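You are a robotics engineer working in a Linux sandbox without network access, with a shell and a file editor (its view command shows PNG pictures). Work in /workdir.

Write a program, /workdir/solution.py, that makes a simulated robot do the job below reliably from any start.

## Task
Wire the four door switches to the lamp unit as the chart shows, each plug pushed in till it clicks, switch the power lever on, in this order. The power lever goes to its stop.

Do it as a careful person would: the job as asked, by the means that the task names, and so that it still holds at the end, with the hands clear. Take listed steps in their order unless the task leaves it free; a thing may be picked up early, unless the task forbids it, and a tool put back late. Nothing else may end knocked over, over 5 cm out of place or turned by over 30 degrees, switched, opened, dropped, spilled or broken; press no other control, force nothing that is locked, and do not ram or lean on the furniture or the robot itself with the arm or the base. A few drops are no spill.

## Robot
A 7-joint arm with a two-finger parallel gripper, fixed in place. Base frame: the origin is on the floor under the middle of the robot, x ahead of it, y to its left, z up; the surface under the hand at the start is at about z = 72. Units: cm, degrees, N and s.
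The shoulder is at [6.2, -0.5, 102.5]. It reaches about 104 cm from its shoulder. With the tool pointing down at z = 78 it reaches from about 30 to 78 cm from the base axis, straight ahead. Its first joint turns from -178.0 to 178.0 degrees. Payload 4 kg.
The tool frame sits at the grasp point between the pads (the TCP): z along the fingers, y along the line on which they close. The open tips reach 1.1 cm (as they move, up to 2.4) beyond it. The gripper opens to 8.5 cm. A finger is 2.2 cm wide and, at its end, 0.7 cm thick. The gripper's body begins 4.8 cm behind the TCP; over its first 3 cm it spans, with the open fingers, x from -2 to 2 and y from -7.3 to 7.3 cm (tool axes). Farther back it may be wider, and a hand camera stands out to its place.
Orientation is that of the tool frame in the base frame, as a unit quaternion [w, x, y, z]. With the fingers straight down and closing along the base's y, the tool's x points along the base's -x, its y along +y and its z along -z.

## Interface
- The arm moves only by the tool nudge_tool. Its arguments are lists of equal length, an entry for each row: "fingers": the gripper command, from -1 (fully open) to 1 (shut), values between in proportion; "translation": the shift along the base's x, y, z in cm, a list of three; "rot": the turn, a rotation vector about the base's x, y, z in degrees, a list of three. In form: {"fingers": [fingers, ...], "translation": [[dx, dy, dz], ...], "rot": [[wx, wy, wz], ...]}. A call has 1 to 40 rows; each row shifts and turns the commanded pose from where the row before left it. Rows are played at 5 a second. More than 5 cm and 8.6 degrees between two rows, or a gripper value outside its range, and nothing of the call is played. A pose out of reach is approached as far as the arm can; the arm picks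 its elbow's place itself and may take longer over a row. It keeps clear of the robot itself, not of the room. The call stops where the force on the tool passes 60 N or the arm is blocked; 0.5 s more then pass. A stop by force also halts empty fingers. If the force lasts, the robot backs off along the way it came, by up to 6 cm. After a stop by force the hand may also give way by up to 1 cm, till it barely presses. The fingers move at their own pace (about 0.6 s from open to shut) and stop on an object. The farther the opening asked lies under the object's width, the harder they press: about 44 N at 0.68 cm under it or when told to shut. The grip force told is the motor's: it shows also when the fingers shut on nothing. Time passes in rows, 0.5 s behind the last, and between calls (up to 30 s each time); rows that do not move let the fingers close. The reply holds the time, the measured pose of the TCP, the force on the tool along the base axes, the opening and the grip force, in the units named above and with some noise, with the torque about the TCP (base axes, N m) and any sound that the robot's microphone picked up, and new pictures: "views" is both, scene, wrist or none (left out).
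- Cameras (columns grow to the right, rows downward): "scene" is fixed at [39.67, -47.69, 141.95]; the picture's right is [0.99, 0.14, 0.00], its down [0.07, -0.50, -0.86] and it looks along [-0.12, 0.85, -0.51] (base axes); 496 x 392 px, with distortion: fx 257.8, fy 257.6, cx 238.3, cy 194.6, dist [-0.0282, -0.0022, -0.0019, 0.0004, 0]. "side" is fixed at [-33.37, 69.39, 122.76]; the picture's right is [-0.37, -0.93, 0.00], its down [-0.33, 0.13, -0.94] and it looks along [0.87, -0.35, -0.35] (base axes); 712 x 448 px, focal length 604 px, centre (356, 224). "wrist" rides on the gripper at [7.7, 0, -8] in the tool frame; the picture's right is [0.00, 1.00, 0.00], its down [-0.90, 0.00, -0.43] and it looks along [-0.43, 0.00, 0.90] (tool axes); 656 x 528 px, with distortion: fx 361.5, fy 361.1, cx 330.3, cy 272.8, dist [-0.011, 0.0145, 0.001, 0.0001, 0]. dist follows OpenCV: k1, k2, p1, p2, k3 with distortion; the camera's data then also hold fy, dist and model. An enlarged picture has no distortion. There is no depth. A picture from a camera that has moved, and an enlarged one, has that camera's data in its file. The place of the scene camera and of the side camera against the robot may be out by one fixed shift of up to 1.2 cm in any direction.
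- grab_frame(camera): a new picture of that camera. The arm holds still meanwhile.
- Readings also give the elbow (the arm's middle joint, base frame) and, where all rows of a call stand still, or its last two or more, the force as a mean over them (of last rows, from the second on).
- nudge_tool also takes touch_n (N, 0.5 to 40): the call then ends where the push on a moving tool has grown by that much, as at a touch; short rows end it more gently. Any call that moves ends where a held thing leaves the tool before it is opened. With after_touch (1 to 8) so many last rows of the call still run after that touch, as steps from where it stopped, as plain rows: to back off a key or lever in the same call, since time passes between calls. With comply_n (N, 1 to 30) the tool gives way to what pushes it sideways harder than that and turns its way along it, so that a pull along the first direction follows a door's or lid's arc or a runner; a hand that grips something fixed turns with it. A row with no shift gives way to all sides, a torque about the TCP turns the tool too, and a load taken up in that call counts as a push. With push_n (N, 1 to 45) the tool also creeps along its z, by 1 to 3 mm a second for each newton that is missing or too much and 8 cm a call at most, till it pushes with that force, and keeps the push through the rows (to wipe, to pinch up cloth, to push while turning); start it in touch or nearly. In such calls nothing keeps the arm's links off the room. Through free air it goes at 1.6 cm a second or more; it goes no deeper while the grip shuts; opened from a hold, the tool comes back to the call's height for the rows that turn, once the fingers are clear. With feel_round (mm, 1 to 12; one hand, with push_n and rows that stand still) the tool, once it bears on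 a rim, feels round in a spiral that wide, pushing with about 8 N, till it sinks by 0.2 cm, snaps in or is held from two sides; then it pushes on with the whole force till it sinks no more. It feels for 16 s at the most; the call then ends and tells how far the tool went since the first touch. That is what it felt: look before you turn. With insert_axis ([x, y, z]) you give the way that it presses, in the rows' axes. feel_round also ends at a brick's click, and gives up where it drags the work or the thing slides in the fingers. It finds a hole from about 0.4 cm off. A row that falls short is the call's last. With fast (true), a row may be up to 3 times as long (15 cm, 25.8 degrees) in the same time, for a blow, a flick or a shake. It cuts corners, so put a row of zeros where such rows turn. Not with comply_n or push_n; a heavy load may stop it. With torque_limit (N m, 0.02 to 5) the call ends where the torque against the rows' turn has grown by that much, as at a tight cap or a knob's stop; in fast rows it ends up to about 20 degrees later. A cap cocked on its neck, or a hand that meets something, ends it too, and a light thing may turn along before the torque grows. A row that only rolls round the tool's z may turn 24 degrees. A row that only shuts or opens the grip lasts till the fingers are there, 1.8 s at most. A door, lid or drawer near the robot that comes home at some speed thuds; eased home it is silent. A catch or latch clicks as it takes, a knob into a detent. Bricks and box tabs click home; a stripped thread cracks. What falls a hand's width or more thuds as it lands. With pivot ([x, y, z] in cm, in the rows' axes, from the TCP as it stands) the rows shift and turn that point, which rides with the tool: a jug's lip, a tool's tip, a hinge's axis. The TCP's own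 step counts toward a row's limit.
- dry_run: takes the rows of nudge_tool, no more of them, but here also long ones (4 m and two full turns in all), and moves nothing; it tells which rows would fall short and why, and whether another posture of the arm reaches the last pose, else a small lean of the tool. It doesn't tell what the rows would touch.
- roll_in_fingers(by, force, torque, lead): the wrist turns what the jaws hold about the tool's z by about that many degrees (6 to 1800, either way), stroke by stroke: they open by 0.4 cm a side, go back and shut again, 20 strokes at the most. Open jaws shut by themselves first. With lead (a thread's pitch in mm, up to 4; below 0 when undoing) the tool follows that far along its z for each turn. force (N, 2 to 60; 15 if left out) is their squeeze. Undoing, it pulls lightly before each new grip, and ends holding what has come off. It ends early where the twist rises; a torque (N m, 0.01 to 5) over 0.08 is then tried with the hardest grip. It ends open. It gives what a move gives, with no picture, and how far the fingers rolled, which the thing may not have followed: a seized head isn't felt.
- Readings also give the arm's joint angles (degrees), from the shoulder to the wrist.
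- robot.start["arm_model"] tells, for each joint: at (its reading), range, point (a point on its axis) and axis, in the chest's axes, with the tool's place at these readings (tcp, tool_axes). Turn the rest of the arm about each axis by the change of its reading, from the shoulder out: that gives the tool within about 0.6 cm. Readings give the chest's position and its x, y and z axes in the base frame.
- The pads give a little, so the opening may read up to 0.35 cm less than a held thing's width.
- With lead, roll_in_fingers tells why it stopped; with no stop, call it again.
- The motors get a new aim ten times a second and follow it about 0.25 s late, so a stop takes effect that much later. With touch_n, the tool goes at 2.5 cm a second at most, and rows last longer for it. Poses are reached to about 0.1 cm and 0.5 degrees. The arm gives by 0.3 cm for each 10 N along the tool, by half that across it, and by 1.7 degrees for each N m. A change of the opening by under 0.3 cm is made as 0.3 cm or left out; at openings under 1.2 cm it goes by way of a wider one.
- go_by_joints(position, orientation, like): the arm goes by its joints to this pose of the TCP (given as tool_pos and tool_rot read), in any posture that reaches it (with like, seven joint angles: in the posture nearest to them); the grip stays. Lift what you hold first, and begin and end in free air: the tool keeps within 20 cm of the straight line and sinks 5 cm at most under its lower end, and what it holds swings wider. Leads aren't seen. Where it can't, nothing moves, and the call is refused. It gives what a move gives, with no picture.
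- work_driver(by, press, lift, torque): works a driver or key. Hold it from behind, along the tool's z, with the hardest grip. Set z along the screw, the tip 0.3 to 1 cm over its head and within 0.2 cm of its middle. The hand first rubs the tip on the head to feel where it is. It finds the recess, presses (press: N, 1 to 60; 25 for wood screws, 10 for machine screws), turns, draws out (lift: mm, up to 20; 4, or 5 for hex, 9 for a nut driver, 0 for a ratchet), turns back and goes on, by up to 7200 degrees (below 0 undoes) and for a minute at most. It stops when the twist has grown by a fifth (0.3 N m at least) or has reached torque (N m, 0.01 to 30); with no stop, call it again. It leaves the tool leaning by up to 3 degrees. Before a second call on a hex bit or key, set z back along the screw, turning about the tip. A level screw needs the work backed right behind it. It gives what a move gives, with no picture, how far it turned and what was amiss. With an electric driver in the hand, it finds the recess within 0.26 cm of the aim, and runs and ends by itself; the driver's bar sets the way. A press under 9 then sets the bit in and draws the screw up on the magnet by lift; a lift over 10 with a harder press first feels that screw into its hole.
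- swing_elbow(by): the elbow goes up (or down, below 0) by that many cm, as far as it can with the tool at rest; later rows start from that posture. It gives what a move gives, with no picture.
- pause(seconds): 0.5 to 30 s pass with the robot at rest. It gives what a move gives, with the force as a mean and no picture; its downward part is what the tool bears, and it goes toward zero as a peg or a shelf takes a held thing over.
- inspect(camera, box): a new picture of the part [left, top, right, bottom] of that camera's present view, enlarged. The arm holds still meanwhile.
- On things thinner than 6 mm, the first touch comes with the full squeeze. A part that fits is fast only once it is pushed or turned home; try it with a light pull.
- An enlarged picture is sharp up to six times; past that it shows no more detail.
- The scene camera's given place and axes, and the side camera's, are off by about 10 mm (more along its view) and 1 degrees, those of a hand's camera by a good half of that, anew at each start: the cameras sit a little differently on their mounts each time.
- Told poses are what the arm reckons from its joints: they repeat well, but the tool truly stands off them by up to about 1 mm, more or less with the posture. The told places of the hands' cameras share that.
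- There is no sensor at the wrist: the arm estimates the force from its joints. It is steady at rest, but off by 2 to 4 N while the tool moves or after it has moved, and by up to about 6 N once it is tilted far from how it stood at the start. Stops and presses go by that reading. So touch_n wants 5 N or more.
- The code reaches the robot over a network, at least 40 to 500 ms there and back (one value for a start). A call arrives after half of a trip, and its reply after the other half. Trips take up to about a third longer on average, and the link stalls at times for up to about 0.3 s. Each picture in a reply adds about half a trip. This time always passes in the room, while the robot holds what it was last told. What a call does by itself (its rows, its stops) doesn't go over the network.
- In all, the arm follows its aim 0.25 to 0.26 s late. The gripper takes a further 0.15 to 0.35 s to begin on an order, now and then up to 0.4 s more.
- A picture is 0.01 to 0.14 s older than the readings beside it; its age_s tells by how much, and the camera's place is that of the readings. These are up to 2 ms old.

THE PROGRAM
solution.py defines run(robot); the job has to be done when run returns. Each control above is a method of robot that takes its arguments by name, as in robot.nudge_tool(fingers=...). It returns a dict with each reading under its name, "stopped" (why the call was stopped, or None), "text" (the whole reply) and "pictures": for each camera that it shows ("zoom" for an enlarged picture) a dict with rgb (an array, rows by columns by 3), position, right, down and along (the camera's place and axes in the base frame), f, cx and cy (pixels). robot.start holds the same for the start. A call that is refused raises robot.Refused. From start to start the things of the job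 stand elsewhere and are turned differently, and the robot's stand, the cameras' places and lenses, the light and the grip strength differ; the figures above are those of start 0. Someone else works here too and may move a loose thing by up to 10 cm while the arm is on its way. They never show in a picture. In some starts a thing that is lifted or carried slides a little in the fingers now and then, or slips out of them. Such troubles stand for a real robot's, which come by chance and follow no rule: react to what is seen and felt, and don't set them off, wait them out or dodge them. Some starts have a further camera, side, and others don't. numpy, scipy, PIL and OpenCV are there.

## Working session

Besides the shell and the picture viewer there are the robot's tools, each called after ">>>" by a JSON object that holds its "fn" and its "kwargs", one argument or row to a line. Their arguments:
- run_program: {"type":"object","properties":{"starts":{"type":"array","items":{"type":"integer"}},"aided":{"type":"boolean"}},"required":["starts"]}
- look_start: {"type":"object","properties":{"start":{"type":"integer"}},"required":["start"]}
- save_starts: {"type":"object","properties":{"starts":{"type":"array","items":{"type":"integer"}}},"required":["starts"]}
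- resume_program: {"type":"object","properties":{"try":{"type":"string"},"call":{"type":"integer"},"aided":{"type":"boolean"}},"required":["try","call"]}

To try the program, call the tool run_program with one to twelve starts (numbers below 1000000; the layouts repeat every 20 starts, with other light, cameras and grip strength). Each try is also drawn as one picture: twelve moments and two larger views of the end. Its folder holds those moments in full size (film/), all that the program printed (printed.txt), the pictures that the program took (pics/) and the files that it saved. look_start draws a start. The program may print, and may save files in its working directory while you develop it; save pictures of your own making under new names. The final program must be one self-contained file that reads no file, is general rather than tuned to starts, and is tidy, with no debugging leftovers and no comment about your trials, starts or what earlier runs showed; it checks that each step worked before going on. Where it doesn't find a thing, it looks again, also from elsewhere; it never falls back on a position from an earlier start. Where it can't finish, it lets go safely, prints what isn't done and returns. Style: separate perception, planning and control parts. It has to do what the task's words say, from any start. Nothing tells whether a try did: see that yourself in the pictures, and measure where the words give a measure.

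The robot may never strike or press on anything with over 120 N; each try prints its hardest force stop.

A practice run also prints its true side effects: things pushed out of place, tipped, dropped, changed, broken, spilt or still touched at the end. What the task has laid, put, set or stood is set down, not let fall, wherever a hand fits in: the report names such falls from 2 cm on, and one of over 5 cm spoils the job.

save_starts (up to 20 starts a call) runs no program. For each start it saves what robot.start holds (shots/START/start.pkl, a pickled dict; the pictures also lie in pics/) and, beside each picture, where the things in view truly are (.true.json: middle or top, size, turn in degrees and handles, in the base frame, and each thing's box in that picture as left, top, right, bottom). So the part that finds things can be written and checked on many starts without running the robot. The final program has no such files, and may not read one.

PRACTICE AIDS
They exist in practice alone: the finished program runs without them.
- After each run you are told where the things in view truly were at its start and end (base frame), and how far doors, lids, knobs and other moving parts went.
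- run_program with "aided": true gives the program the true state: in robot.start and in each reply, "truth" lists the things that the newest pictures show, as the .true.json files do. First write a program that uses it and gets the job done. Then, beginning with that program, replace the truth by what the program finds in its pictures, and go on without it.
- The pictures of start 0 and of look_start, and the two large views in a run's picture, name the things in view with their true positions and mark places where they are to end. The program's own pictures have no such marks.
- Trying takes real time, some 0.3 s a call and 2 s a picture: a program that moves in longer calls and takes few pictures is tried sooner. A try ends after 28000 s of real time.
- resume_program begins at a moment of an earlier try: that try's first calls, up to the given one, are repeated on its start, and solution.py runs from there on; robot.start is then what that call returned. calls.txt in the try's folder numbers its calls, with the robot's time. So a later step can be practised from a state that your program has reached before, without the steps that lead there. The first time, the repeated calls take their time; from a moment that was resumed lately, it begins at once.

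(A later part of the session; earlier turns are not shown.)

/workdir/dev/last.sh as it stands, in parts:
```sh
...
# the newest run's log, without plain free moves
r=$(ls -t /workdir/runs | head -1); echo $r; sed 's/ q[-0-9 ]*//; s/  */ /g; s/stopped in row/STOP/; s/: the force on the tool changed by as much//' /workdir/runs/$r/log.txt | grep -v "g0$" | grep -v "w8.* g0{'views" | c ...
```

```bash
cd /workdir && sed -n "/^ \+127 /,/^ \+192 /p" runs/033_start67/log.txt | sed 's/ q[-0-9 ]*//; s/  */ /g' | cut -c1-190
```

```text
 127 t405.1 nudge1 [-35.42 -1.48 20.16] y-0 p15.2 r0 F[2 2 3] w8.51 g0{'views': 'wrist'} 
= search [Plug([-26.12 -3.78 0.65] y-20 p0.0 r0 m0.92), Plug([-34.37 7.32 0.65] y0 p0.0 r0 m0.90)] | true y[-34.33 7.41 0.61] -2/90h1.3 y[-26.22 -3.82 0.61] -17/90h1.3
= plan_grasp None | true y[-34.33 7.41 0.61] -2/90h1.3 y[-26.22 -3.82 0.61] -17/90h1.3
= plan_grasp Grasp(Pose([-35.19 5.74 3.15] y0 p25 r-20) o2.3) | true y[-34.33 7.41 0.61] -2/90h1.3 y[-26.22 -3.82 0.61] -17/90h1.3
= choose_layout Layout([ 12.98 -11. ]) | true y[-34.33 7.41 0.61] -2/90h1.3 y[-26.22 -3.82 0.61] -17/90h1.3
> plug_in yellow Plug([-34.37 7.32 0.65] y0 p0.0 r0 m0.90) Grasp(Pose([-35.19 5.74 3.15] y0 p25 r-20) o2.3) [door, 3] 
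 128 t408.6 nudge5 [-35.23 5.7 14.99] y0 p24.9 r-20 F[0 0 4] w2.27 g0
 129 t409.4 nudge1 [-35.22 5.71 15.04] y0 p24.9 r-20 F[1 1 5] w2.27 g0{'views': 'wrist'} 
= refine_plug Plug([-34.25 7.36 0.65] y-2 p0.0 r0 m0.96) | true y[-34.33 7.41 0.61] -2/90h1.3 y[-26.22 -3.82 0.61] -17/90h1.3
= between_fingers False | true y[-34.33 7.41 0.61] -2/90h1.3 y[-26.22 -3.82 0.61] -17/90h1.3
 130 t410.7 nudge2 [-35.17 5.79 9.08] y-2 p25.1 r-20 F[2 0 4] w2.27 g0
 131 t413.0 nudge5 [-35.14 5.82 4.69] y-2 p25.0 r-20 F[ 1 -1 4] w2.27 g0{'touch_n': 12} 
 132 t415.0 nudge7 [-35.12 5.88 3.23] y-2 p25.1 r-20 F[3 0 4] w2.27 g0{'touch_n': 7} 
= lower_onto 0.08 
 133 t416.6 nudge3 [-35.11 5.87 3.22] y-2 p24.9 r-20 F[2 0 3] w1.66 g26
= pick Hold([-0.24 0. 3.08] p24.9 r-20) | true y[-34.25 7.34 0.71] -1/90h1.3 y[-26.22 -3.82 0.61] -17/90h1.3
> carry [Pose([-37.5 5.94 10.69] y-2 p25 r0), Pose([-37.45 5.81 13.61] y-2 p28 r1), Pose([-35.13 5.28 22.31] y-2 p28 r1), Pose([-32.77 4.63 30.93] y-2 p31 r2)]
 134 t445.9 nudge40 [-10.41 -3.84 56.74] y37 p38.0 r-8 F[2 1 3] w1.66 g27{'touch_n': 14} 
 135 t475.4 nudge40 [-20.39 -8.11 18.68] y85 p25.1 r0 F[0 3 1] w1.66 g27{'touch_n': 14} 
 136 t481.9 nudge16 [-16.12 -10.03 10.71] y-0 p25.0 r-0 F[1 1 3] w1.66 g27{'touch_n': 14} 
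= carry True 
 137 inspect 
= held_plug Plug([-16.18 -8.66 8.11] y-0 p0.0 r19 m0.00) | true y[-16.23 -8.46 8.01] -0/91h1.8 y[ 7.67 -11.05 0.61] -72/90h1.3
= checked_hold Hold([-0.15 0. 2.94] p25.0 r-19) | true y[-16.23 -8.46 8.01] -0/91h1.8 y[ 7.67 -11.05 0.61] -72/90h1.3
 138 t488.4 nudge12 [-16.84 -4.87 6.67] y0 p24.9 r-19 F[1 0 4] w1.66 g27{'touch_n': 14} 
 139 t489.2 nudge1 [-16.89 -4.35 6.62] y-0 p24.7 r-19 F[2 0 2] w1.66 g27
 140 t492.4 nudge19 [-16.84 -3.56 6.62] y-0 p24.5 r-19 F[ 2 -2 5] w1.63 g27{'touch_n': 11} ['stopped in row 13: the force on the tool changed by as much ']
 141 t494.2 nudge6 [-16.92 -4.54 6.66] y-0 p24.8 r-19 F[2 0 3] w1.63 g27
 142 t495.0 nudge1 [-16.84 -4.37 6.86] y-0 p24.8 r-19 F[2 1 3] w1.63 g27
 143 t495.8 nudge1 [-16.83 -4.32 6.91] y-0 p25.5 r-19 F[ 2 -1 3] w1.63 g27
 144 t496.6 nudge1 [-16.86 -4.4 6.93] y-0 p25.2 r-19 F[3 0 4] w1.63 g27
 145 t499.4 nudge19 [-16.9 -3.08 6.95] y-0 p25.0 r-19 F[ 2 -2 5] w0.0 g22{'touch_n': 11} ['stopped in row 12: the held thing left the tool; the command']
 146 t501.6 nudge8 [-16.87 -4.5 7. ] y0 p25.0 r-19 F[ 2 -2 4] w0.0 g22
= insert False 
 147 t503.2 nudge3 [-16.88 -4.51 6.94] y0 p25.0 r-19 F[ 2 -1 5] w2.82 g0
 148 t504.8 nudge5 [-16.88 -4.57 15.07] y-0 p25.0 r-19 F[3 0 2] w2.82 g0
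 149 t506.8 nudge6 [ 0.03 -3.31 18.01] y0 p-4.9 r0 F[0 1 3] w8.51 g0
 150 t507.6 nudge1 [ 0. -3.34 17.96] y0 p-4.8 r0 F[-1 1 2] w8.51 g0{'views': 'wrist'} 
= seated_depth [-0.02, 0.94] | true w[-6.1 -1.19 4.21] -0/90h1.4 w[-20.1 -1.17 4.21] -0/90h1.4
= seated_depth [0.09, 0.84] | true r[-24.06 -1.16 4.21] -0/90h1.4 r[ 5.92 -1.21 4.21] -0/91h1.4
 151 t509.9 nudge7 [-22.06 -3.42 18.05] y-0 p-5.1 r-0 F[0 1 1] w8.51 g0
 152 t510.7 nudge1 [-22.05 -3.42 18.05] y-0 p-5.1 r-0 F[0 1 1] w8.51 g0{'views': 'wrist'} 
= seated_depth [0.01, 0.93] | true w[-6.1 -1.19 4.21] -0/90h1.4 w[-20.1 -1.17 4.21] -0/90h1.4
= seated_depth [0.05, 0.86] | true r[-24.06 -1.16 4.21] -0/90h1.4 r[ 5.92 -1.21 4.21] -0/91h1.4
= seated_depth [0.69, 0.13] | true y[-15.89 -2.72 0.81] 11/74h2.3 y[ 7.62 -11.19 0.61] -65/90h1.3
 153 t512.9 nudge6 [-20.69 -4.22 17.8 ] y30 p-0.4 r0 F[1 0 2] w8.51 g0
 154 t513.7 nudge1 [-20.7 -4.21 17.78] y30 p-0.5 r0 F[1 1 2] w8.51 g0{'views': 'wrist'} 
= seated_depth [2.22, 0.59] | true y[-15.89 -2.72 0.81] 11/74h2.3 y[ 7.62 -11.19 0.61] -65/90h1.3
 155 t516.5 nudge10 [-23.34 -4.21 17.89] y-30 p0.5 r-0 F[0 1 1] w8.51 g0
 156 t517.4 nudge1 [-23.31 -4.21 17.91] y-30 p0.5 r-0 F[0 1 1] w8.51 g0{'views': 'wrist'} 
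= seated_depth [-0.21, 0.01] | true y[-15.89 -2.72 0.81] 11/74h2.3 y[ 7.62 -11.19 0.61] -65/90h1.3
= check_sockets None 
= plug_in False | true y[-15.89 -2.72 0.81] 11/74h2.3 y[ 7.62 -11.19 0.61] -65/90h1.3
 157 t519.4 nudge6 [-11.02 -10.9 23.51] y0 p-9.8 r0 F[2 3 2] w8.51 g0
 158 t520.2 nudge1 [-11.05 -10.91 23.52] y-0 p-10.0 r0 F[1 3 1] w8.51 g0{'views': 'wrist'} 
= search [Plug([ 7.63 -11.28 0.65] y-64 p0.0 r0 m0.90), Plug([-15.92 -2.58 0.65] y12 p0.0 r0 m0.87)] | true y[-15.89 -2.72 0.81] 11/74h2.3 y[ 7.62 -11.19 0.61] -65/90h1.3
= plan_grasp Grasp(Pose([ 6.9 -11.64 2.71] y-64 p10 r0) o3.0) | true y[-15.89 -2.72 0.81] 11/74h2.3 y[ 7.62 -11.19 0.61] -65/90h1.3
= plan_grasp Grasp(Pose([-15.44 -3.34 2.95] y12 p10 r8) o3.0) | true y[-15.89 -2.72 0.81] 11/74h2.3 y[ 7.62 -11.19 0.61] -65/90h1.3
= choose_layout Layout([-31. -11.]) | true y[-15.89 -2.72 0.81] 11/74h2.3 y[ 7.62 -11.19 0.61] -65/90h1.3
> plug_in yellow Plug([ 7.63 -11.28 0.65] y-64 p0.0 r0 m0.90) Grasp(Pose([ 6.9 -11.64 2.71] y-64 p10 r0) o3.0) [lamp, 2] 
 159 t524.1 nudge11 [ 6.94 -11.65 14.99] y-64 p9.8 r-0 F[2 3 3] w3.04 g0
 160 t524.9 nudge1 [ 6.94 -11.65 15. ] y-64 p9.8 r-0 F[1 3 3] w3.04 g0{'views': 'wrist'} 
= refine_plug Plug([ 7.6 -11.28 0.65] y-64 p0.0 r0 m0.96) | true y[-15.89 -2.72 0.81] 11/74h2.3 y[ 7.62 -11.19 0.61] -65/90h1.3
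= between_fingers False | true y[-15.89 -2.72 0.81] 11/74h2.3 y[ 7.62 -11.19 0.61] -65/90h1.3
 161 t526.2 nudge3 [ 6.79 -11.6 8.73] y-64 p10.2 r0 F[0 0 4] w3.04 g0
 162 t528.6 nudge5 [ 6.9 -11.72 4.28] y-64 p10.2 r0 F[0 1 2] w3.04 g0{'touch_n': 12} 
 163 t530.6 nudge7 [ 6.83 -11.64 2.77] y-64 p9.8 r-0 F[1 1 2] w3.04 g0{'touch_n': 7} 
= lower_onto 0.06 
 164 t532.4 nudge3 [ 6.83 -11.64 2.77] y-64 p9.8 r-0 F[1 0 2] w1.6 g27
= pick Hold([-0.47 -0. 2.23] p9.8 r-0) | true y[-15.89 -2.72 0.81] 11/74h2.3 y[ 7.7 -11.27 0.71] -64/90h1.3
> carry [Pose([ 6.82 -11.61 10.12] y-64 p10 r0), Pose([ 6.82 -11.61 13.12] y-64 p10 r0), Pose([ 3.67 -9.13 20.42] y-64 p10 r0), Pose([ 0.52 -6.64 27.72] y-64 p10 r0)]
 165 t561.5 nudge40 [-25. -11.47 49.54] y-86 p3.8 r23 F[3 1 3] w1.6 g28{'touch_n': 14} 
 166 t585.4 nudge40 [ 2.17 -9.27 10.31] y-7 p9.5 r0 F[2 1 2] w1.6 g27{'touch_n': 14} 
 167 t586.2 nudge1 [ 1.89 -9.34 10.16] y-0 p9.5 r0 F[0 0 4] w1.6 g27{'touch_n': 14} 
= carry True 
 168 inspect 
= held_plug Plug([ 1.89 -8.48 8.01] y-0 p-0.4 r0 m0.00) | true y[-27. -11.29 0.81] -120/90h1.6 y[ 1.87 -8.48 8.01] -1/90h1.3
= checked_hold Hold([-0.49 -0. 2.26] p9.9 r0) | true y[-27. -11.29 0.81] -120/90h1.6 y[ 1.87 -8.48 8.01] -1/90h1.3
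 169 t592.4 nudge10 [ 1.97 -4.37 6.34] y-0 p9.9 r-0 F[1 2 3] w1.6 g27{'touch_n': 14} 
 170 t593.2 nudge1 [ 2. -3.87 6.36] y-0 p9.9 r0 F[2 2 4] w1.6 g27
 171 t597.1 nudge19 [ 1.95 -2.63 6.35] y0 p9.7 r0 F[0 0 0] w1.6 g27{'touch_n': 11} ['stopped in row 17: the force on the tool changed by as much ']
 172 t601.1 nudge27 [ 1.96 -2.02 6.33] y0 p8.1 r-0 F[2 0 5] w1.6 g27{'touch_n': 32} ['heard: snap', 'stopped in row 17: the force on the tool changed by as much ']
= push True 
= insert True 
 173 t602.5 nudge3 [ 1.95 -2.02 6.33] y0 p8.1 r-0 F[2 1 3] w2.82 g0
 174 t604.1 nudge5 [ 1.96 -1.99 14.99] y0 p8.1 r-0 F[1 1 2] w2.82 g0
= plug_in True | true y[-25.89 -11.64 0.81] 85/90h1.6 y[ 1.96 -1.2 4.21] -0/90h1.4
 175 t606.8 nudge9 [-27.44 -10.8 23.5 ] y0 p-9.7 r0 F[0 1 1] w8.51 g0
 176 t607.6 nudge1 [-27.4 -10.78 23.48] y0 p-9.7 r0 F[0 1 1] w8.51 g0{'views': 'wrist'} 
= search [Plug([-25.82 -11.88 0.65] y68 p0.0 r0 m0.75)] | true y[-25.89 -11.64 0.81] 85/90h1.6 y[ 1.96 -1.2 4.21] -0/90h1.4
= plan_grasp Grasp(Pose([-25.06 -12.18 2.71] y68 p10 r0) o3.0) | true y[-25.89 -11.64 0.81] 85/90h1.6 y[ 1.96 -1.2 4.21] -0/90h1.4
> plug_in yellow Plug([-25.82 -11.88 0.65] y68 p0.0 r0 m0.75) Grasp(Pose([-25.06 -12.18 2.71] y68 p10 r0) o3.0) [door, 3] 
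 177 t612.0 nudge11 [-25.07 -12.2 15.03] y68 p9.6 r0 F[0 2 2] w3.04 g0
 178 t612.8 nudge1 [-25.08 -12.19 15.05] y68 p9.6 r0 F[0 2 2] w3.04 g0{'views': 'wrist'} 
= refine_plug Plug([-26.02 -11.84 0.65] y70 p0.0 r0 m0.79) | true y[-25.89 -11.64 0.81] 85/90h1.6 y[ 1.96 -1.2 4.21] -0/90h1.4
= between_fingers False | true y[-25.89 -11.64 0.81] 85/90h1.6 y[ 1.96 -1.2 4.21] -0/90h1.4
 179 t614.2 nudge3 [-25.25 -12.04 8.63] y71 p10.2 r-0 F[0 1 3] w3.04 g0
 180 t616.7 nudge5 [-25.24 -12.16 4.34] y70 p9.8 r0 F[1 2 2] w3.04 g0{'touch_n': 12} 
 181 t618.7 nudge7 [-25.3 -12.09 2.76] y70 p10.1 r-0 F[2 1 3] w3.04 g0{'touch_n': 7} 
= lower_onto 0.05 
 182 t620.5 nudge3 [-25.3 -12.11 2.76] y70 p10.1 r-0 F[1 1 3] w1.31 g27
= pick Hold([-0.39 0. 2.21] p10.1 r-0) | true y[-26.12 -11.24 0.81] 134/89h1.6 y[ 1.96 -1.2 4.21] -0/90h1.4
> turn_over yellow Hold([-0.39 0. 2.21] p10.1 r-0)
> carry [Pose([-25.32 -12.14 10.11] y70 p10 r0), Pose([-23.44 -12.67 10.11] y48 p10 r0), Pose([-21.6 -13.11 10.11] y29 p10 r0), Pose([-19.65 -13.43 10.11] y23 p10 r0)]
 183 t627.9 nudge16 [-17.92 -13.7 10.15] y0 p10.3 r-0 F[1 1 2] w1.28 g27{'touch_n': 14} 
= carry True 
= tipped Pose([-15.7 -13.56 3.22] y0 p10 r45) | true y[-17.54 -12.84 8.21] 40/90h1.6 y[ 1.96 -1.2 4.21] -0/90h1.4
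 184 t630.6 nudge7 [-15.68 -13.55 5.73] y-0 p9.6 r45 F[0 4 1] w1.28 g28{'touch_n': 12} 
 185 t633.4 nudge11 [-15.77 -13.61 3.13] y-0 p10.0 r45 F[2 5 2] w1.28 g27{'touch_n': 7} 
 186 t634.8 nudge3 [-15.72 -13.56 3.15] y-0 p10.0 r45 F[1 4 3] w2.27 g0
 187 t636.8 nudge7 [-13.65 -14.14 5.29] y-0 p10.1 r45 F[1 3 1] w2.27 g0
 188 t638.0 nudge3 [-13.62 -14.11 5.31] y-0 p10.0 r45 F[1 4 1] w2.27 g0
 189 t639.6 nudge5 [-13.6 -14.14 14.99] y-0 p10.2 r45 F[3 3 2] w2.27 g0
= turn_over None | true y[-21.02 -9.79 0.81] 59/90h1.6 y[ 1.96 -1.2 4.21] -0/90h1.4
= plug_in False | true y[-21.02 -9.79 0.81] 59/90h1.6 y[ 1.96 -1.2 4.21] -0/90h1.4
 190 t641.9 nudge8 [-11.09 -10.83 23.46] y-0 p-10.1 r0 F[-1 2 2] w8.51 g0
 191 t642.7 nudge1 [-11.07 -10.83 23.45] y-0 p-10.1 r0 F[-1 2 2] w8.51 g0{'views': 'wrist'} 
= search [Plug([-21.47 -10.08 0.65] y-4 p0.0 r0 m0.77)] | true y[-21.02 -9.79 0.81] 59/90h1.6 y[ 1.96 -1.2 4.21] -0/90h1.4
= plan_grasp Grasp(Pose([-21.52 -10.89 2.71] y-4 p10 r0) o3.0) | true y[-21.02 -9.79 0.81] 59/90h1.6 y[ 1.96 -1.2 4.21] -0/90h1.4
> plug_in yellow Plug([-21.47 -10.08 0.65] y-4 p0.0 r0 m0.77) Grasp(Pose([-21.52 -10.89 2.71] y-4 p10 r0) o3.0) [door, 3] 
 192 t644.9 nudge5 [-21.51 -10.91 15.08] y-4 p9.9 r0 F[0 1 3] w2.94 g0
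```

```bash
cd /workdir && cat dev/e3.py; echo ------; cat dev/exp.py; echo ------; cat dev/var.json; echo -----; cat dev/debug.py; cat dev/at.py
```

```text
import json as _js
def _run(robot):
    V=_js.load(open('/workdir/dev/var.json'))
    W={'green':{'door':0,'lamp':1},'red':{'door':1,'lamp':3},'white':{'door':2,'lamp':0},'yellow':{'door':3,'lamp':2}}
    job=_resume(robot,V['run'],V['n'],{tuple(p):c for c,*ps in V.get('filled',[]) for p in ps}); arm=job.arm
    exec(open('/workdir/dev/exp.py').read(),{**globals(),**locals()})
------
c=V['colour']; job.last_seen[c]=vec(*V['at'])
plugs=job.search(c); room=job.room(c)
plug,grasp=[(p,g) for p in plugs if (g:=plan_grasp(room,p))][V.get('which',0)]
def snap(tag):
    ims=[]
    for cam in ('scene','side'):
        try: r=robot.grab_frame(camera=cam); cv2.imwrite(f'{tag}_{cam}.png',r['pictures'][cam]['rgb'][...,::-1])
        except robot.Refused: pass
    _L('snap',tag,_tp(c))
hold=job.pick(room,plug,grasp,[])
P=lambda x,y,z,yaw: hold.pose_for(vec(x,y,z),yaw,upright=True)
x0,y0=plug.pos[:2]
arm.move(P(x0,y0,4,plug.yaw),step=1.0)
for k,(x,y,z,yaw) in enumerate(V['way']):

    arm.move(P(x,y,z,yaw),step=V.get('step',1.5)); snap(f's{k}')
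------
{"run":"028_start49","n":35,"colour":"white","at":[0,-3],"way":[[-6,-9,22,-60],[-2,-10,42,0],[8,-11,42,70],[8,-11,34,70],[3,-11,27,70],[-6,-11,16,70],[-14,-10,8,60],[-20,-8.5,4.2,0]]}
-----


# ---------------- development logging ----------------
import pickle as _pk, time as _time, traceback as _tb
np.set_printoptions(suppress=True,precision=2,linewidth=200)
_KNOWN=('t:','tool_pos','tool_rot','ft_force','moment','grip_w','grasp_f','joint angles','elbow','joints allow','chest','mean force','stops so')
class _D: n=0; job=None; truth=None; log=None
def _L(*a): print(*a,file=_D.log,flush=True)
def _tp(c=None):
    st=_D.job.station; out=''
    for t in _D.truth or []:
        if t['name'].endswith('plug') and (c is None or t['name'].startswith(c)):
            yaw=wrap(t['yaw']-st.frame.yaw); p=st.frame.inner(t['centre'])-0.6*ahead(yaw); out+=f" {t['name'][0]}{p} {yaw:.0f}/{t['tilt']}h{t['foot_top_z'][1]-t['foot_top_z'][0]:.1f}"
    return out
def _ST(st): return st and dict(frame=(st.frame.origin,st.frame.yaw),boxes={k:(b.origin,b.yaw) for k,b in st.boxes.items()},edge=st.edge,mount=st.mount,tint=st.tint)
class _Rec:
    def __init__(s,r): s.r=r; s.start=r.start; s.Refused=r.Refused
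    def __getattr__(s,name):
        f=getattr(s.r,name)
        def call(**kw):
            try: o=f(**kw)
            except s.Refused as e: _L('  REFUSED',name,e); raise
            if name=='dry_run':
                if 'would fall short' in o: _L('! DRY',o['text'][18:70].replace(' ','_'))
                return o
            _D.n+=1
            if o.get('truth'): _D.truth=o['truth']
            arm=_D.job.arm
            if o.get('pictures'): _pk.dump((o,arm.reading['text'],{k:v for k,v in arm.reading.items() if k!='pictures'},_ST(arm.station)),open(f'c{_D.n:03d}.pkl','wb'))
            extra=[l[:60].replace('the force on the tool changed by as much as','TOUCH') for l in o['text'].split('\n') if not l.startswith(_KNOWN)] if name!='inspect' else ''
            opt={k:v for k,v in kw.items() if k in('touch_n','push_n','feel_round','views')}
            if 'tool_pos' in o and arm.station:
                old=arm.reading; arm.reading=o; p=arm.pose; F=arm.force; arm.reading=old
                _L(f"  {_D.n} t{o['t']} {name[:5]}{len(kw.get('fingers',[]))} {p.pos} y{p.yaw:.0f} p{p.pitch:.1f} r{p.roll:.0f} F{np.round(F).astype(int)} w{o['grip_width']} g{o['grasp_force']:.0f} q{' '.join(str(round(q)) for q in o['joint angles'])}",opt or '',extra or '')
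            else: _L('  ',_D.n,name,extra)
            return o
        return call
def _short(x):
    if isinstance(x,Plug): return f'Plug({x.pos} y{x.yaw:.0f} p{x.pitch:.1f} r{x.roll:.0f} m{x.match:.2f})'
    if isinstance(x,Pose): return f'Pose({x.pos} y{x.yaw:.0f} p{x.pitch:.0f} r{x.roll:.0f})'
    if isinstance(x,Grasp): return f'Grasp({_short(x.pose)} o{x.opening})'
    if isinstance(x,Hold): return f'Hold({x.offset} p{x.pitch:.1f} r{x.roll:.0f})'
    if isinstance(x,Room): return x.colour
    if isinstance(x,Layout): return f'Layout({x.spot[:2]})'
    if isinstance(x,Drag): return f'Drag({x.point} y{x.yaw:.0f} by {x.pull})'
    if isinstance(x,(list,tuple)): return '['+', '.join(map(_short,x[:4]))+']'
    if isinstance(x,np.ndarray): return str(x) if x.size<5 else f'arr{x.shape}'
    if isinstance(x,(float,np.floating)): return f'{x:.2f}'
    if isinstance(x,(str,int,bool,type(None),np.bool_)): return str(x)
    return ''
def _trace(owner,name,before=False):
    f=owner[name] if isinstance(owner,dict) else getattr(owner,name)
    def g(*a,**k):
        if before: _L('>',name,*[_short(x) for x in a])
        r=f(*a,**k); c=next((getattr(x,'colour',x) for x in a if isinstance(x,Room) or isinstance(x,str) and x in COLOURS),None)
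        _L('=',name,_short(r),('| true'+_tp(c)) if c and _D.truth else ''); return r
    if isinstance(owner,dict): owner[name]=g
    else: setattr(owner,name,g)
for _n in ('search','checked_hold','insert','lower_onto','pick','press_from_behind','check_sockets','choose_layout'): _trace(Job,_n)
for _n in ('move_aside','plug_in','start_over','drag','put_down','lay_aside','turn_over','carry'): _trace(Job,_n,True)
for _n in ('plan_grasp','plan_drag','refine_plug','between_fingers','locate_cord','calibrate','seated_depth','lever_lean','held_plug','tipped'): _trace(globals(),_n)
_trace(Arm,'push')
_prep=Arm.prepare
def _p(s,path):
    r=_prep(s,path)
    if not r: _L('! NOPOSTURE')
    return r
Arm.prepare=_p
_init=Job.__init__
def _i(s,r): _D.job=s; _init(s,r)
Job.__init__=_i
_run=run
def run(robot):
    _D.log=open('log.txt','w'); t=_time.time()
    try: _run(_Rec(robot))
    except Exception: _L(_tb.format_exc()); raise
    finally: print('real',round(_time.time()-t),'cpu',round(_time.process_time()))

def _resume(robot,run,n,filled=None):
    d=_pk.load(open(f'/workdir/runs/{run}/c{n:03d}.pkl','rb')); st=d[3]
    robot.start=dict(robot.start); robot.start.setdefault('pictures',{}).setdefault('wrist',d[0]['pictures'].get('wrist'))
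    job=Job(robot); job.arm.station=Station(Frame(*st['frame']),{k:Frame(*v) for k,v in st['boxes'].items()},st['edge'],st['mount'],st.get('tint',np.ones(3)))
    job.arm.opening=0 if robot.start['grasp_force']>5 else min(8.5,robot.start['grip_width']); job.arm.look()
    job.wiring={'green':{'door':0,'lamp':1},'red':{'door':1,'lamp':3},'white':{'door':2,'lamp':0},'yellow':{'door':3,'lamp':2}}
    job.scene=Scene.empty(job.station); job.filled=dict(filled or {}); return job
import sys,re
run=sys.argv[1]
for n in sys.argv[2:]:
    t=next(float(m[1]) for l in open(f'/workdir/runs/{run}/log.txt') if (m:=re.match(rf"  {n} t([\d.]+)",l)))
    print(n,'->',next(l.split()[0] for l in open(f'/workdir/runs/{run}/calls.txt') if l.split()[0].isdigit() and abs(float(l.split()[1])-t)<0.06))
```

```bash
cd /workdir && sed -n "/^ \+432 /,/^ \+600 /p" runs/033_start67/log.txt | sed 's/ q[-0-9 ]*//; s/  */ /g' | grep -v "plan_grasp\|seated_depth\|between_f\|lower_onto" | grep "^=\|^>\|nudge40\|heard\|stopped" | cut -c1-210 | head -120
```

```text
= search [Plug([-36.17 -9.33 0.65] y36 p0.0 r0 m0.97), Plug([-25.97 -8.73 0.65] y-20 p0.0 r0 m0.61)] | true y[-36.08 -9.29 1.01] 38/90h2.0 y[-25.61 -7.43 0.81] 157/90h1.6
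= choose_layout Layout([ 12.98 -11. ]) | true y[-36.08 -9.29 1.01] 38/90h2.0 y[-25.61 -7.43 0.81] 157/90h1.6
> plug_in yellow Plug([-36.17 -9.33 0.65] y36 p0.0 r0 m0.97) Grasp(Pose([-35.69 -9.99 2.71] y36 p10 r0) o3.0) [door, 3] 
= refine_plug Plug([-36.13 -9.22 0.65] y37 p0.0 r0 m0.97) | true y[-36.08 -9.29 1.01] 38/90h2.0 y[-25.61 -7.43 0.81] 157/90h1.6
= pick Hold([-0.39 0. 2.26] p10.2 r-0) | true y[-36.22 -9.15 0.81] 38/89h1.5 y[-25.3 -7.54 0.81] 138/90h1.6
> carry [Pose([-35.65 -9.84 10.16] y37 p10 r0), Pose([-35.65 -9.84 13.16] y37 p10 r-0), Pose([-34.65 -8.37 20.46] y37 p10 r-0), Pose([-33.65 -6.89 27.76] y37 p10 r-0)]
 439 t1391.1 nudge40 [-4.03 -8.8 49.51] y71 p15.7 r-17 F[0 1 3] w1.63 g26{'touch_n': 14} 
 440 t1418.8 nudge40 [-20.31 -8.52 10.94] y50 p10.0 r-0 F[0 1 2] w1.63 g27{'touch_n': 14} 
= carry True 
= held_plug Plug([-16.02 -8.58 8.14] y0 p-1.5 r0 m0.00) | true y[-16. -8.53 8.11] 1/88h1.5 y[-16.75 -5.13 0.91] -3/73h2.3
= checked_hold Hold([-0.45 -0. 2.17] p11.5 r-0) | true y[-16. -8.53 8.11] 1/88h1.5 y[-16.75 -5.13 0.91] -3/73h2.3
 447 t1432.6 nudge19 [-16.01 -2.87 6.23] y0 p11.4 r-0 F[0 3 0] w1.63 g27{'touch_n': 11} ['stopped in row 13: the force on the tool changed by as much ']
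 448 t1437.2 nudge27 [-16.08 -1.97 6.18] y0 p9.7 r-1 F[1 0 5] w1.6 g27{'touch_n': 32} ['heard: snap', 'stopped in row 20: the force on the tool changed by as much ']
= push True 
= insert True 
= plug_in True | true y[-16. -1.17 4.21] -0/90h1.4 y[-16.14 -4.6 1.31] 22/106h2.6
= search [Plug([-16.52 -4.38 0.65] y28 p0.0 r0 m0.99)] | true y[-16. -1.17 4.21] -0/90h1.4 y[-16.14 -4.6 1.31] 22/106h2.6
> start_over yellow [-16.52 -4.38 0.65]
= choose_layout Layout([-28. -11.]) | true y[-16. -1.17 4.21] -0/90h1.4 y[-16.14 -4.6 1.31] 22/106h2.6
 458 t1459.8 nudge17 [-15.93 -7.14 6.29] y-0 p10.3 r0 F[2 1 2] w1.6 g27{'touch_n': 30} ['heard: pop']
> carry [Pose([-16.03 -7.07 10.07] y-0 p10 r0), Pose([-16.03 -7.07 13.07] y-0 p10 r0), Pose([-16.12 -4.96 20.37] y-0 p10 r0), Pose([-16.22 -2.86 27.67] y-0 p10 r0)]
 459 t1484.8 nudge40 [-21.82 -11.09 47.51] y-85 p6.6 r18 F[2 1 0] w1.6 g27{'touch_n': 14} 
 460 t1508.4 nudge40 [ 1.91 -9.28 10.03] y0 p10.6 r0 F[2 1 2] w1.6 g27{'touch_n': 14} 
= carry True 
= held_plug Plug([ 1.9 -8.45 8.02] y0 p0.4 r0 m0.00) | true y[ 1.88 -8.34 8.01] -0/90h1.4 y[ 5.52 -11.96 0.81] -39/74h2.3
= checked_hold Hold([-0.44 0. 2.13] p10.2 r-0) | true y[ 1.88 -8.34 8.01] -0/90h1.4 y[ 5.52 -11.96 0.81] -39/74h2.3
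 464 t1519.0 nudge19 [ 1.95 -2.57 6.28] y0 p9.8 r-0 F[0 2 2] w1.6 g27{'touch_n': 11} ['stopped in row 17: the force on the tool changed by as much ']
 465 t1522.8 nudge27 [ 1.94 -1.99 6.27] y-0 p8.3 r0 F[ 0 -1 3] w1.6 g27{'touch_n': 32} ['heard: snap', 'stopped in row 16: the force on the tool changed by as much ']
= push True 
= insert True 
= start_over None | true y[ 1.96 -1.2 4.21] -0/90h1.4 y[ 5.13 -10.71 1.21] -35/69h3.2
= check_sockets None 
= search [Plug([ 5.08 -10.38 0.65] y-76 p0.0 r0 m0.80)] | true y[ 1.96 -1.2 4.21] -0/90h1.4 y[ 5.13 -10.71 1.21] -35/69h3.2
> plug_in yellow Plug([ 5.08 -10.38 0.65] y-76 p0.0 r0 m0.80) Grasp(Pose([ 4.29 -10.58 2.71] y-76 p10 r0) o3.0) [door, 3] 
= refine_plug Plug([ 5.51 -10.42 0.65] y-72 p0.0 r0 m0.66) | true y[ 1.96 -1.2 4.21] -0/90h1.4 y[ 5.13 -10.71 1.21] -35/69h3.2
= pick Hold([-0.39 0. 2.24] p10.2 r0) | true y[ 1.96 -1.2 4.21] -0/90h1.4 y[ 6.19 -10.85 1.01] 21/72h2.7
> turn_over yellow Hold([-0.39 0. 2.24] p10.2 r0)
> carry [Pose([ 4.79 -10.74 10.14] y-71 p10 r0), Pose([ 5.87 -9.28 10.14] y-81 p10 r0), Pose([ 6.97 -7.97 10.14] y-79 p10 r0), Pose([ 8.08 -6.67 10.14] y-78 p10 r0)]
= carry True 
= tipped None | true y[ 1.96 -1.2 4.21] -0/90h1.4 y[16.92 -6.09 3.91] -9/72h2.7
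= tipped Pose([15.64 -7.59 3.22] y-100 p10 r45) | true y[ 1.96 -1.2 4.21] -0/90h1.4 y[16.92 -6.09 3.91] -9/72h2.7
= turn_over None | true y[ 1.96 -1.2 4.21] -0/90h1.4 y[12.73 -5.59 1.01] -51/90h2.0
= plug_in False | true y[ 1.96 -1.2 4.21] -0/90h1.4 y[12.73 -5.59 1.01] -51/90h2.0
= search [Plug([12.88 -5.58 0.65] y-52 p0.0 r0 m0.94)] | true y[ 1.96 -1.2 4.21] -0/90h1.4 y[12.73 -5.59 1.01] -51/90h2.0
> plug_in yellow Plug([12.88 -5.58 0.65] y-52 p0.0 r0 m0.94) Grasp(Pose([12.24 -6.08 2.71] y-52 p10 r0) o3.0) [door, 3] 
= refine_plug Plug([12.83 -5.56 0.65] y-51 p0.0 r0 m0.96) | true y[ 1.96 -1.2 4.21] -0/90h1.4 y[12.73 -5.59 1.01] -51/90h2.0
= pick None | true y[ 1.96 -1.2 4.21] -0/90h1.4 y[12.73 -5.59 1.01] -51/90h2.0
= plug_in False | true y[ 1.96 -1.2 4.21] -0/90h1.4 y[12.73 -5.59 1.01] -51/90h2.0
= search [Plug([12.88 -5.58 0.65] y-52 p0.0 r0 m0.95)] | true y[ 1.96 -1.2 4.21] -0/90h1.4 y[12.73 -5.59 1.01] -51/90h2.0
> plug_in yellow Plug([12.88 -5.58 0.65] y-52 p0.0 r0 m0.95) Grasp(Pose([12.24 -6.08 2.71] y-52 p10 r0) o3.0) [door, 3] 
= refine_plug Plug([12.86 -5.62 0.65] y-52 p0.0 r0 m0.97) | true y[ 1.96 -1.2 4.21] -0/90h1.4 y[12.73 -5.59 1.01] -51/90h2.0
= pick None | true y[ 1.96 -1.2 4.21] -0/90h1.4 y[12.79 -5.65 1.01] -52/90h2.0
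= plug_in False | true y[ 1.96 -1.2 4.21] -0/90h1.4 y[12.79 -5.65 1.01] -52/90h2.0
= search [Plug([12.88 -5.58 0.65] y-52 p0.0 r0 m0.95)] | true y[ 1.96 -1.2 4.21] -0/90h1.4 y[12.79 -5.65 1.01] -52/90h2.0
> start_over yellow [12.88 -5.58 0.65]
= choose_layout Layout([-36.02 -11. ]) | true y[ 1.96 -1.2 4.21] -0/90h1.4 y[12.79 -5.65 1.01] -52/90h2.0
 525 t1662.2 nudge17 [ 2.03 -7.08 6.3 ] y-0 p10.1 r0 F[1 2 2] w1.6 g27{'touch_n': 30} ['heard: pop']
> carry [Pose([ 1.99 -7.07 10.01] y0 p10 r0), Pose([ 1.99 -7.07 13.01] y0 p10 r-0), Pose([ 4.17 -5.21 20.31] y0 p10 r-0), Pose([ 6.35 -3.34 27.61] y0 p10 r-0)]
 526 t1692.4 nudge40 [-14.88 -6.59 49.15] y-53 p18.5 r16 F[2 1 3] w1.6 g26{'touch_n': 14} 
 527 t1721.5 nudge40 [-2.61 -7.06 10.94] y-69 p9.9 r0 F[-1 1 1] w1.6 g27{'touch_n': 14} 
= carry True 
= held_plug Plug([-16.12 -8.58 7.86] y-0 p0.0 r-0 m0.00) | true y[-16.16 -8.53 7.81] -0/90h1.3 y[-6.78 -9.82 0.71] -49/85h1.6
= checked_hold Hold([-0.46 -0. 2.13] p9.9 r0) | true y[-16.16 -8.53 7.81] -0/90h1.3 y[-6.78 -9.82 0.71] -49/85h1.6
 532 t1738.0 nudge19 [-16.07 -2.49 6.28] y-0 p9.2 r0 F[0 1 1] w1.6 g26{'touch_n': 11} ['stopped in row 17: the force on the tool changed by as much ']
 533 t1741.9 nudge27 [-16.05 -1.89 6.21] y0 p8.0 r0 F[-1 0 3] w1.6 g27{'touch_n': 32} ['heard: snap', 'stopped in row 17: the force on the tool changed by as much ']
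= push True 
= insert True 
= start_over None | true y[-16. -1.17 4.21] -0/90h1.4 y[-6.35 -9.1 1.11] -59/83h2.5
= search [Plug([-5.87 -9.03 0.65] y-64 p0.0 r0 m0.78)] | true y[-16. -1.17 4.21] -0/90h1.4 y[-6.35 -9.1 1.11] -59/83h2.5
> plug_in yellow Plug([-5.87 -9.03 0.65] y-64 p0.0 r0 m0.78) Grasp(Pose([-6.6 -9.39 2.71] y-64 p10 r0) o3.0) [lamp, 2] 
= refine_plug Plug([-6.11 -9.05 0.65] y-64 p0.0 r0 m0.96) | true y[-16. -1.17 4.21] -0/90h1.4 y[-6.35 -9.1 1.11] -59/83h2.5
= pick None | true y[-16. -1.17 4.21] -0/90h1.4 y[-6.35 -9.1 1.11] -59/83h2.4
= plug_in False | true y[-16. -1.17 4.21] -0/90h1.4 y[-6.35 -9.1 1.11] -59/83h2.4
= search [Plug([-6.17 -9.03 0.65] y-68 p0.0 r0 m0.95)] | true y[-16. -1.17 4.21] -0/90h1.4 y[-6.35 -9.1 1.11] -59/83h2.4
> plug_in yellow Plug([-6.17 -9.03 0.65] y-68 p0.0 r0 m0.95) Grasp(Pose([-6.92 -9.33 2.71] y-68 p10 r0) o3.0) [lamp, 2] 
= refine_plug Plug([-6.07 -9.09 0.65] y-66 p0.0 r0 m0.96) | true y[-16. -1.17 4.21] -0/90h1.4 y[-6.35 -9.1 1.11] -59/83h2.4
= pick None | true y[-16. -1.17 4.21] -0/90h1.4 y[-6.13 -9.18 1.11] -58/80h2.7
= plug_in False | true y[-16. -1.17 4.21] -0/90h1.4 y[-6.13 -9.18 1.11] -58/80h2.7
= search [Plug([-6.02 -9.03 0.65] y-68 p0.0 r0 m0.93)] | true y[-16. -1.17 4.21] -0/90h1.4 y[-6.13 -9.18 1.11] -58/80h2.7
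> start_over yellow [-6.02 -9.03 0.65]
= choose_layout Layout([-20. -13.]) | true y[-16. -1.17 4.21] -0/90h1.4 y[-6.13 -9.18 1.11] -58/80h2.7
 563 t1799.1 nudge17 [-16.08 -7.11 6.2 ] y-0 p10.1 r-0 F[0 1 3] w1.6 g27{'touch_n': 30} ['heard: pop']
> carry [Pose([-16.07 -7.02 10. ] y-0 p10 r0), Pose([-16.07 -7.02 13. ] y-0 p10 r0), Pose([-14.06 -5.85 20.3 ] y-0 p10 r0), Pose([-12.05 -4.68 27.6 ] y-0 p10 r0)]
 564 t1823.7 nudge40 [-13.92 -12.21 47.57] y-78 p10.7 r12 F[1 0 3] w1.6 g27{'touch_n': 14} 
= carry True 
= held_plug Plug([ 2.03 -8.41 8. ] y0 p0.0 r-0 m0.00) | true y[ 2.02 -8.34 8.01] -0/90h1.3 y[10.19 -9.4 0.71] -31/86h1.6
= checked_hold Hold([-0.41 -0. 2.12] p10.1 r0) | true y[ 2.02 -8.34 8.01] -0/90h1.3 y[10.19 -9.4 0.71] -31/86h1.6
 571 t1862.2 nudge19 [ 1.95 -2.55 6.28] y0 p9.9 r0 F[0 2 1] w1.6 g27{'touch_n': 11} ['stopped in row 16: the force on the tool changed by as much ']
 572 t1865.8 nudge27 [ 1.95 -1.99 6.26] y0 p9.1 r-0 F[-1 -2 2] w1.6 g27{'touch_n': 32} ['heard: snap', 'stopped in row 15: the force on the tool changed by as much ']
= push True 
= insert True 
= start_over None | true y[ 1.96 -1.2 4.21] -0/91h1.4 y[10.47 -9.11 0.61] -61/90h1.3
= search [Plug([10.48 -9.18 0.65] y-60 p0.0 r0 m0.90)] | true y[ 1.96 -1.2 4.21] -0/91h1.4 y[10.47 -9.11 0.61] -61/90h1.3
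> plug_in yellow Plug([10.48 -9.18 0.65] y-60 p0.0 r0 m0.90) Grasp(Pose([ 9.78 -9.59 2.71] y-60 p10 r0) o3.0) [door, 3] 
= refine_plug Plug([10.48 -9.18 0.65] y-62 p0.0 r0 m0.97) | true y[ 1.96 -1.2 4.21] -0/91h1.4 y[10.47 -9.11 0.61] -61/90h1.3
= pick Hold([-0.41 -0. 2.18] p9.9 r-0) | true y[ 1.96 -1.2 4.21] -0/91h1.4 y[10.47 -9.11 0.61] -61/90h1.3
> carry [Pose([ 9.77 -9.49 9.68] y-61 p10 r0), Pose([ 7.97 -10.31 10.08] y-39 p10 r0), Pose([ 6.15 -11.01 10.08] y-25 p10 r0), Pose([ 4.24 -11.64 10.08] y-19 p10 r0)]
= carry True 
= held_plug Plug([-16. -8.56 8.06] y-0 p0.0 r0 m0.00) | true y[ 1.85 -1.27 4.21] -3/90h1.4 y[-16.01 -8.53 8.01] -0/90h1.3
= checked_hold Hold([-0.38 -0. 2.13] p10.0 r0) | true y[ 1.85 -1.27 4.21] -3/90h1.4 y[-16.01 -8.53 8.01] -0/90h1.3
 590 t1915.3 nudge19 [-16.03 -2.46 6.27] y0 p9.7 r0 F[2 2 3] w1.6 g26{'touch_n': 11} ['stopped in row 16: the force on the tool changed by as much ']
 591 t1919.1 nudge27 [-16.03 -1.85 6.26] y0 p7.9 r0 F[ 1 -1 4] w1.6 g27{'touch_n': 32} ['heard: snap', 'stopped in row 16: the force on the tool changed by as much ']
= push True 
= insert True 
= plug_in True | true y[ 1.85 -1.27 4.21] -3/90h1.4 y[-16.01 -1.17 4.21] -1/90h1.4
= check_sockets None 
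 600 t1940.7 nudge33 [-0.6 2.32 11.45] y0 p-0.0 r1 F[-6 0 2] w0.0 g22{'touch_n': 9} ['heard: click']
```

```bash
cd /workdir && ls runs/033_start67 | grep -v "^c[0-9]"; ls runs/033_start67/film; python3 dev/at.py 033_start67 156 158 175 176; grep -n "force" runs/033_start67/log.txt | grep -v "changed by" | cut -c1-250 | head
```

```text
calls.txt
film
film.png
log.txt
pics
printed.txt
solution.py
00_0s.png
01_53s.png
02_88s.png
03_194s.png
04_306s.png
05_446s.png
06_628s.png
07_886s.png
08_1159s.png
09_1433s.png
10_1692s.png
11_1945s.png
156 -> 192
158 -> 195
175 -> 215
176 -> 216
746:  424 t1332.9 nudge40 [-34.45  -5.26   7.59] y27 p10.0 r-0 F[1 1 2] w1.63 g27 q50 65 -51 65 -126 -61 -28 {'touch_n': 14} ['stopped in row 4: the force on the tool passed its limit at ']
```

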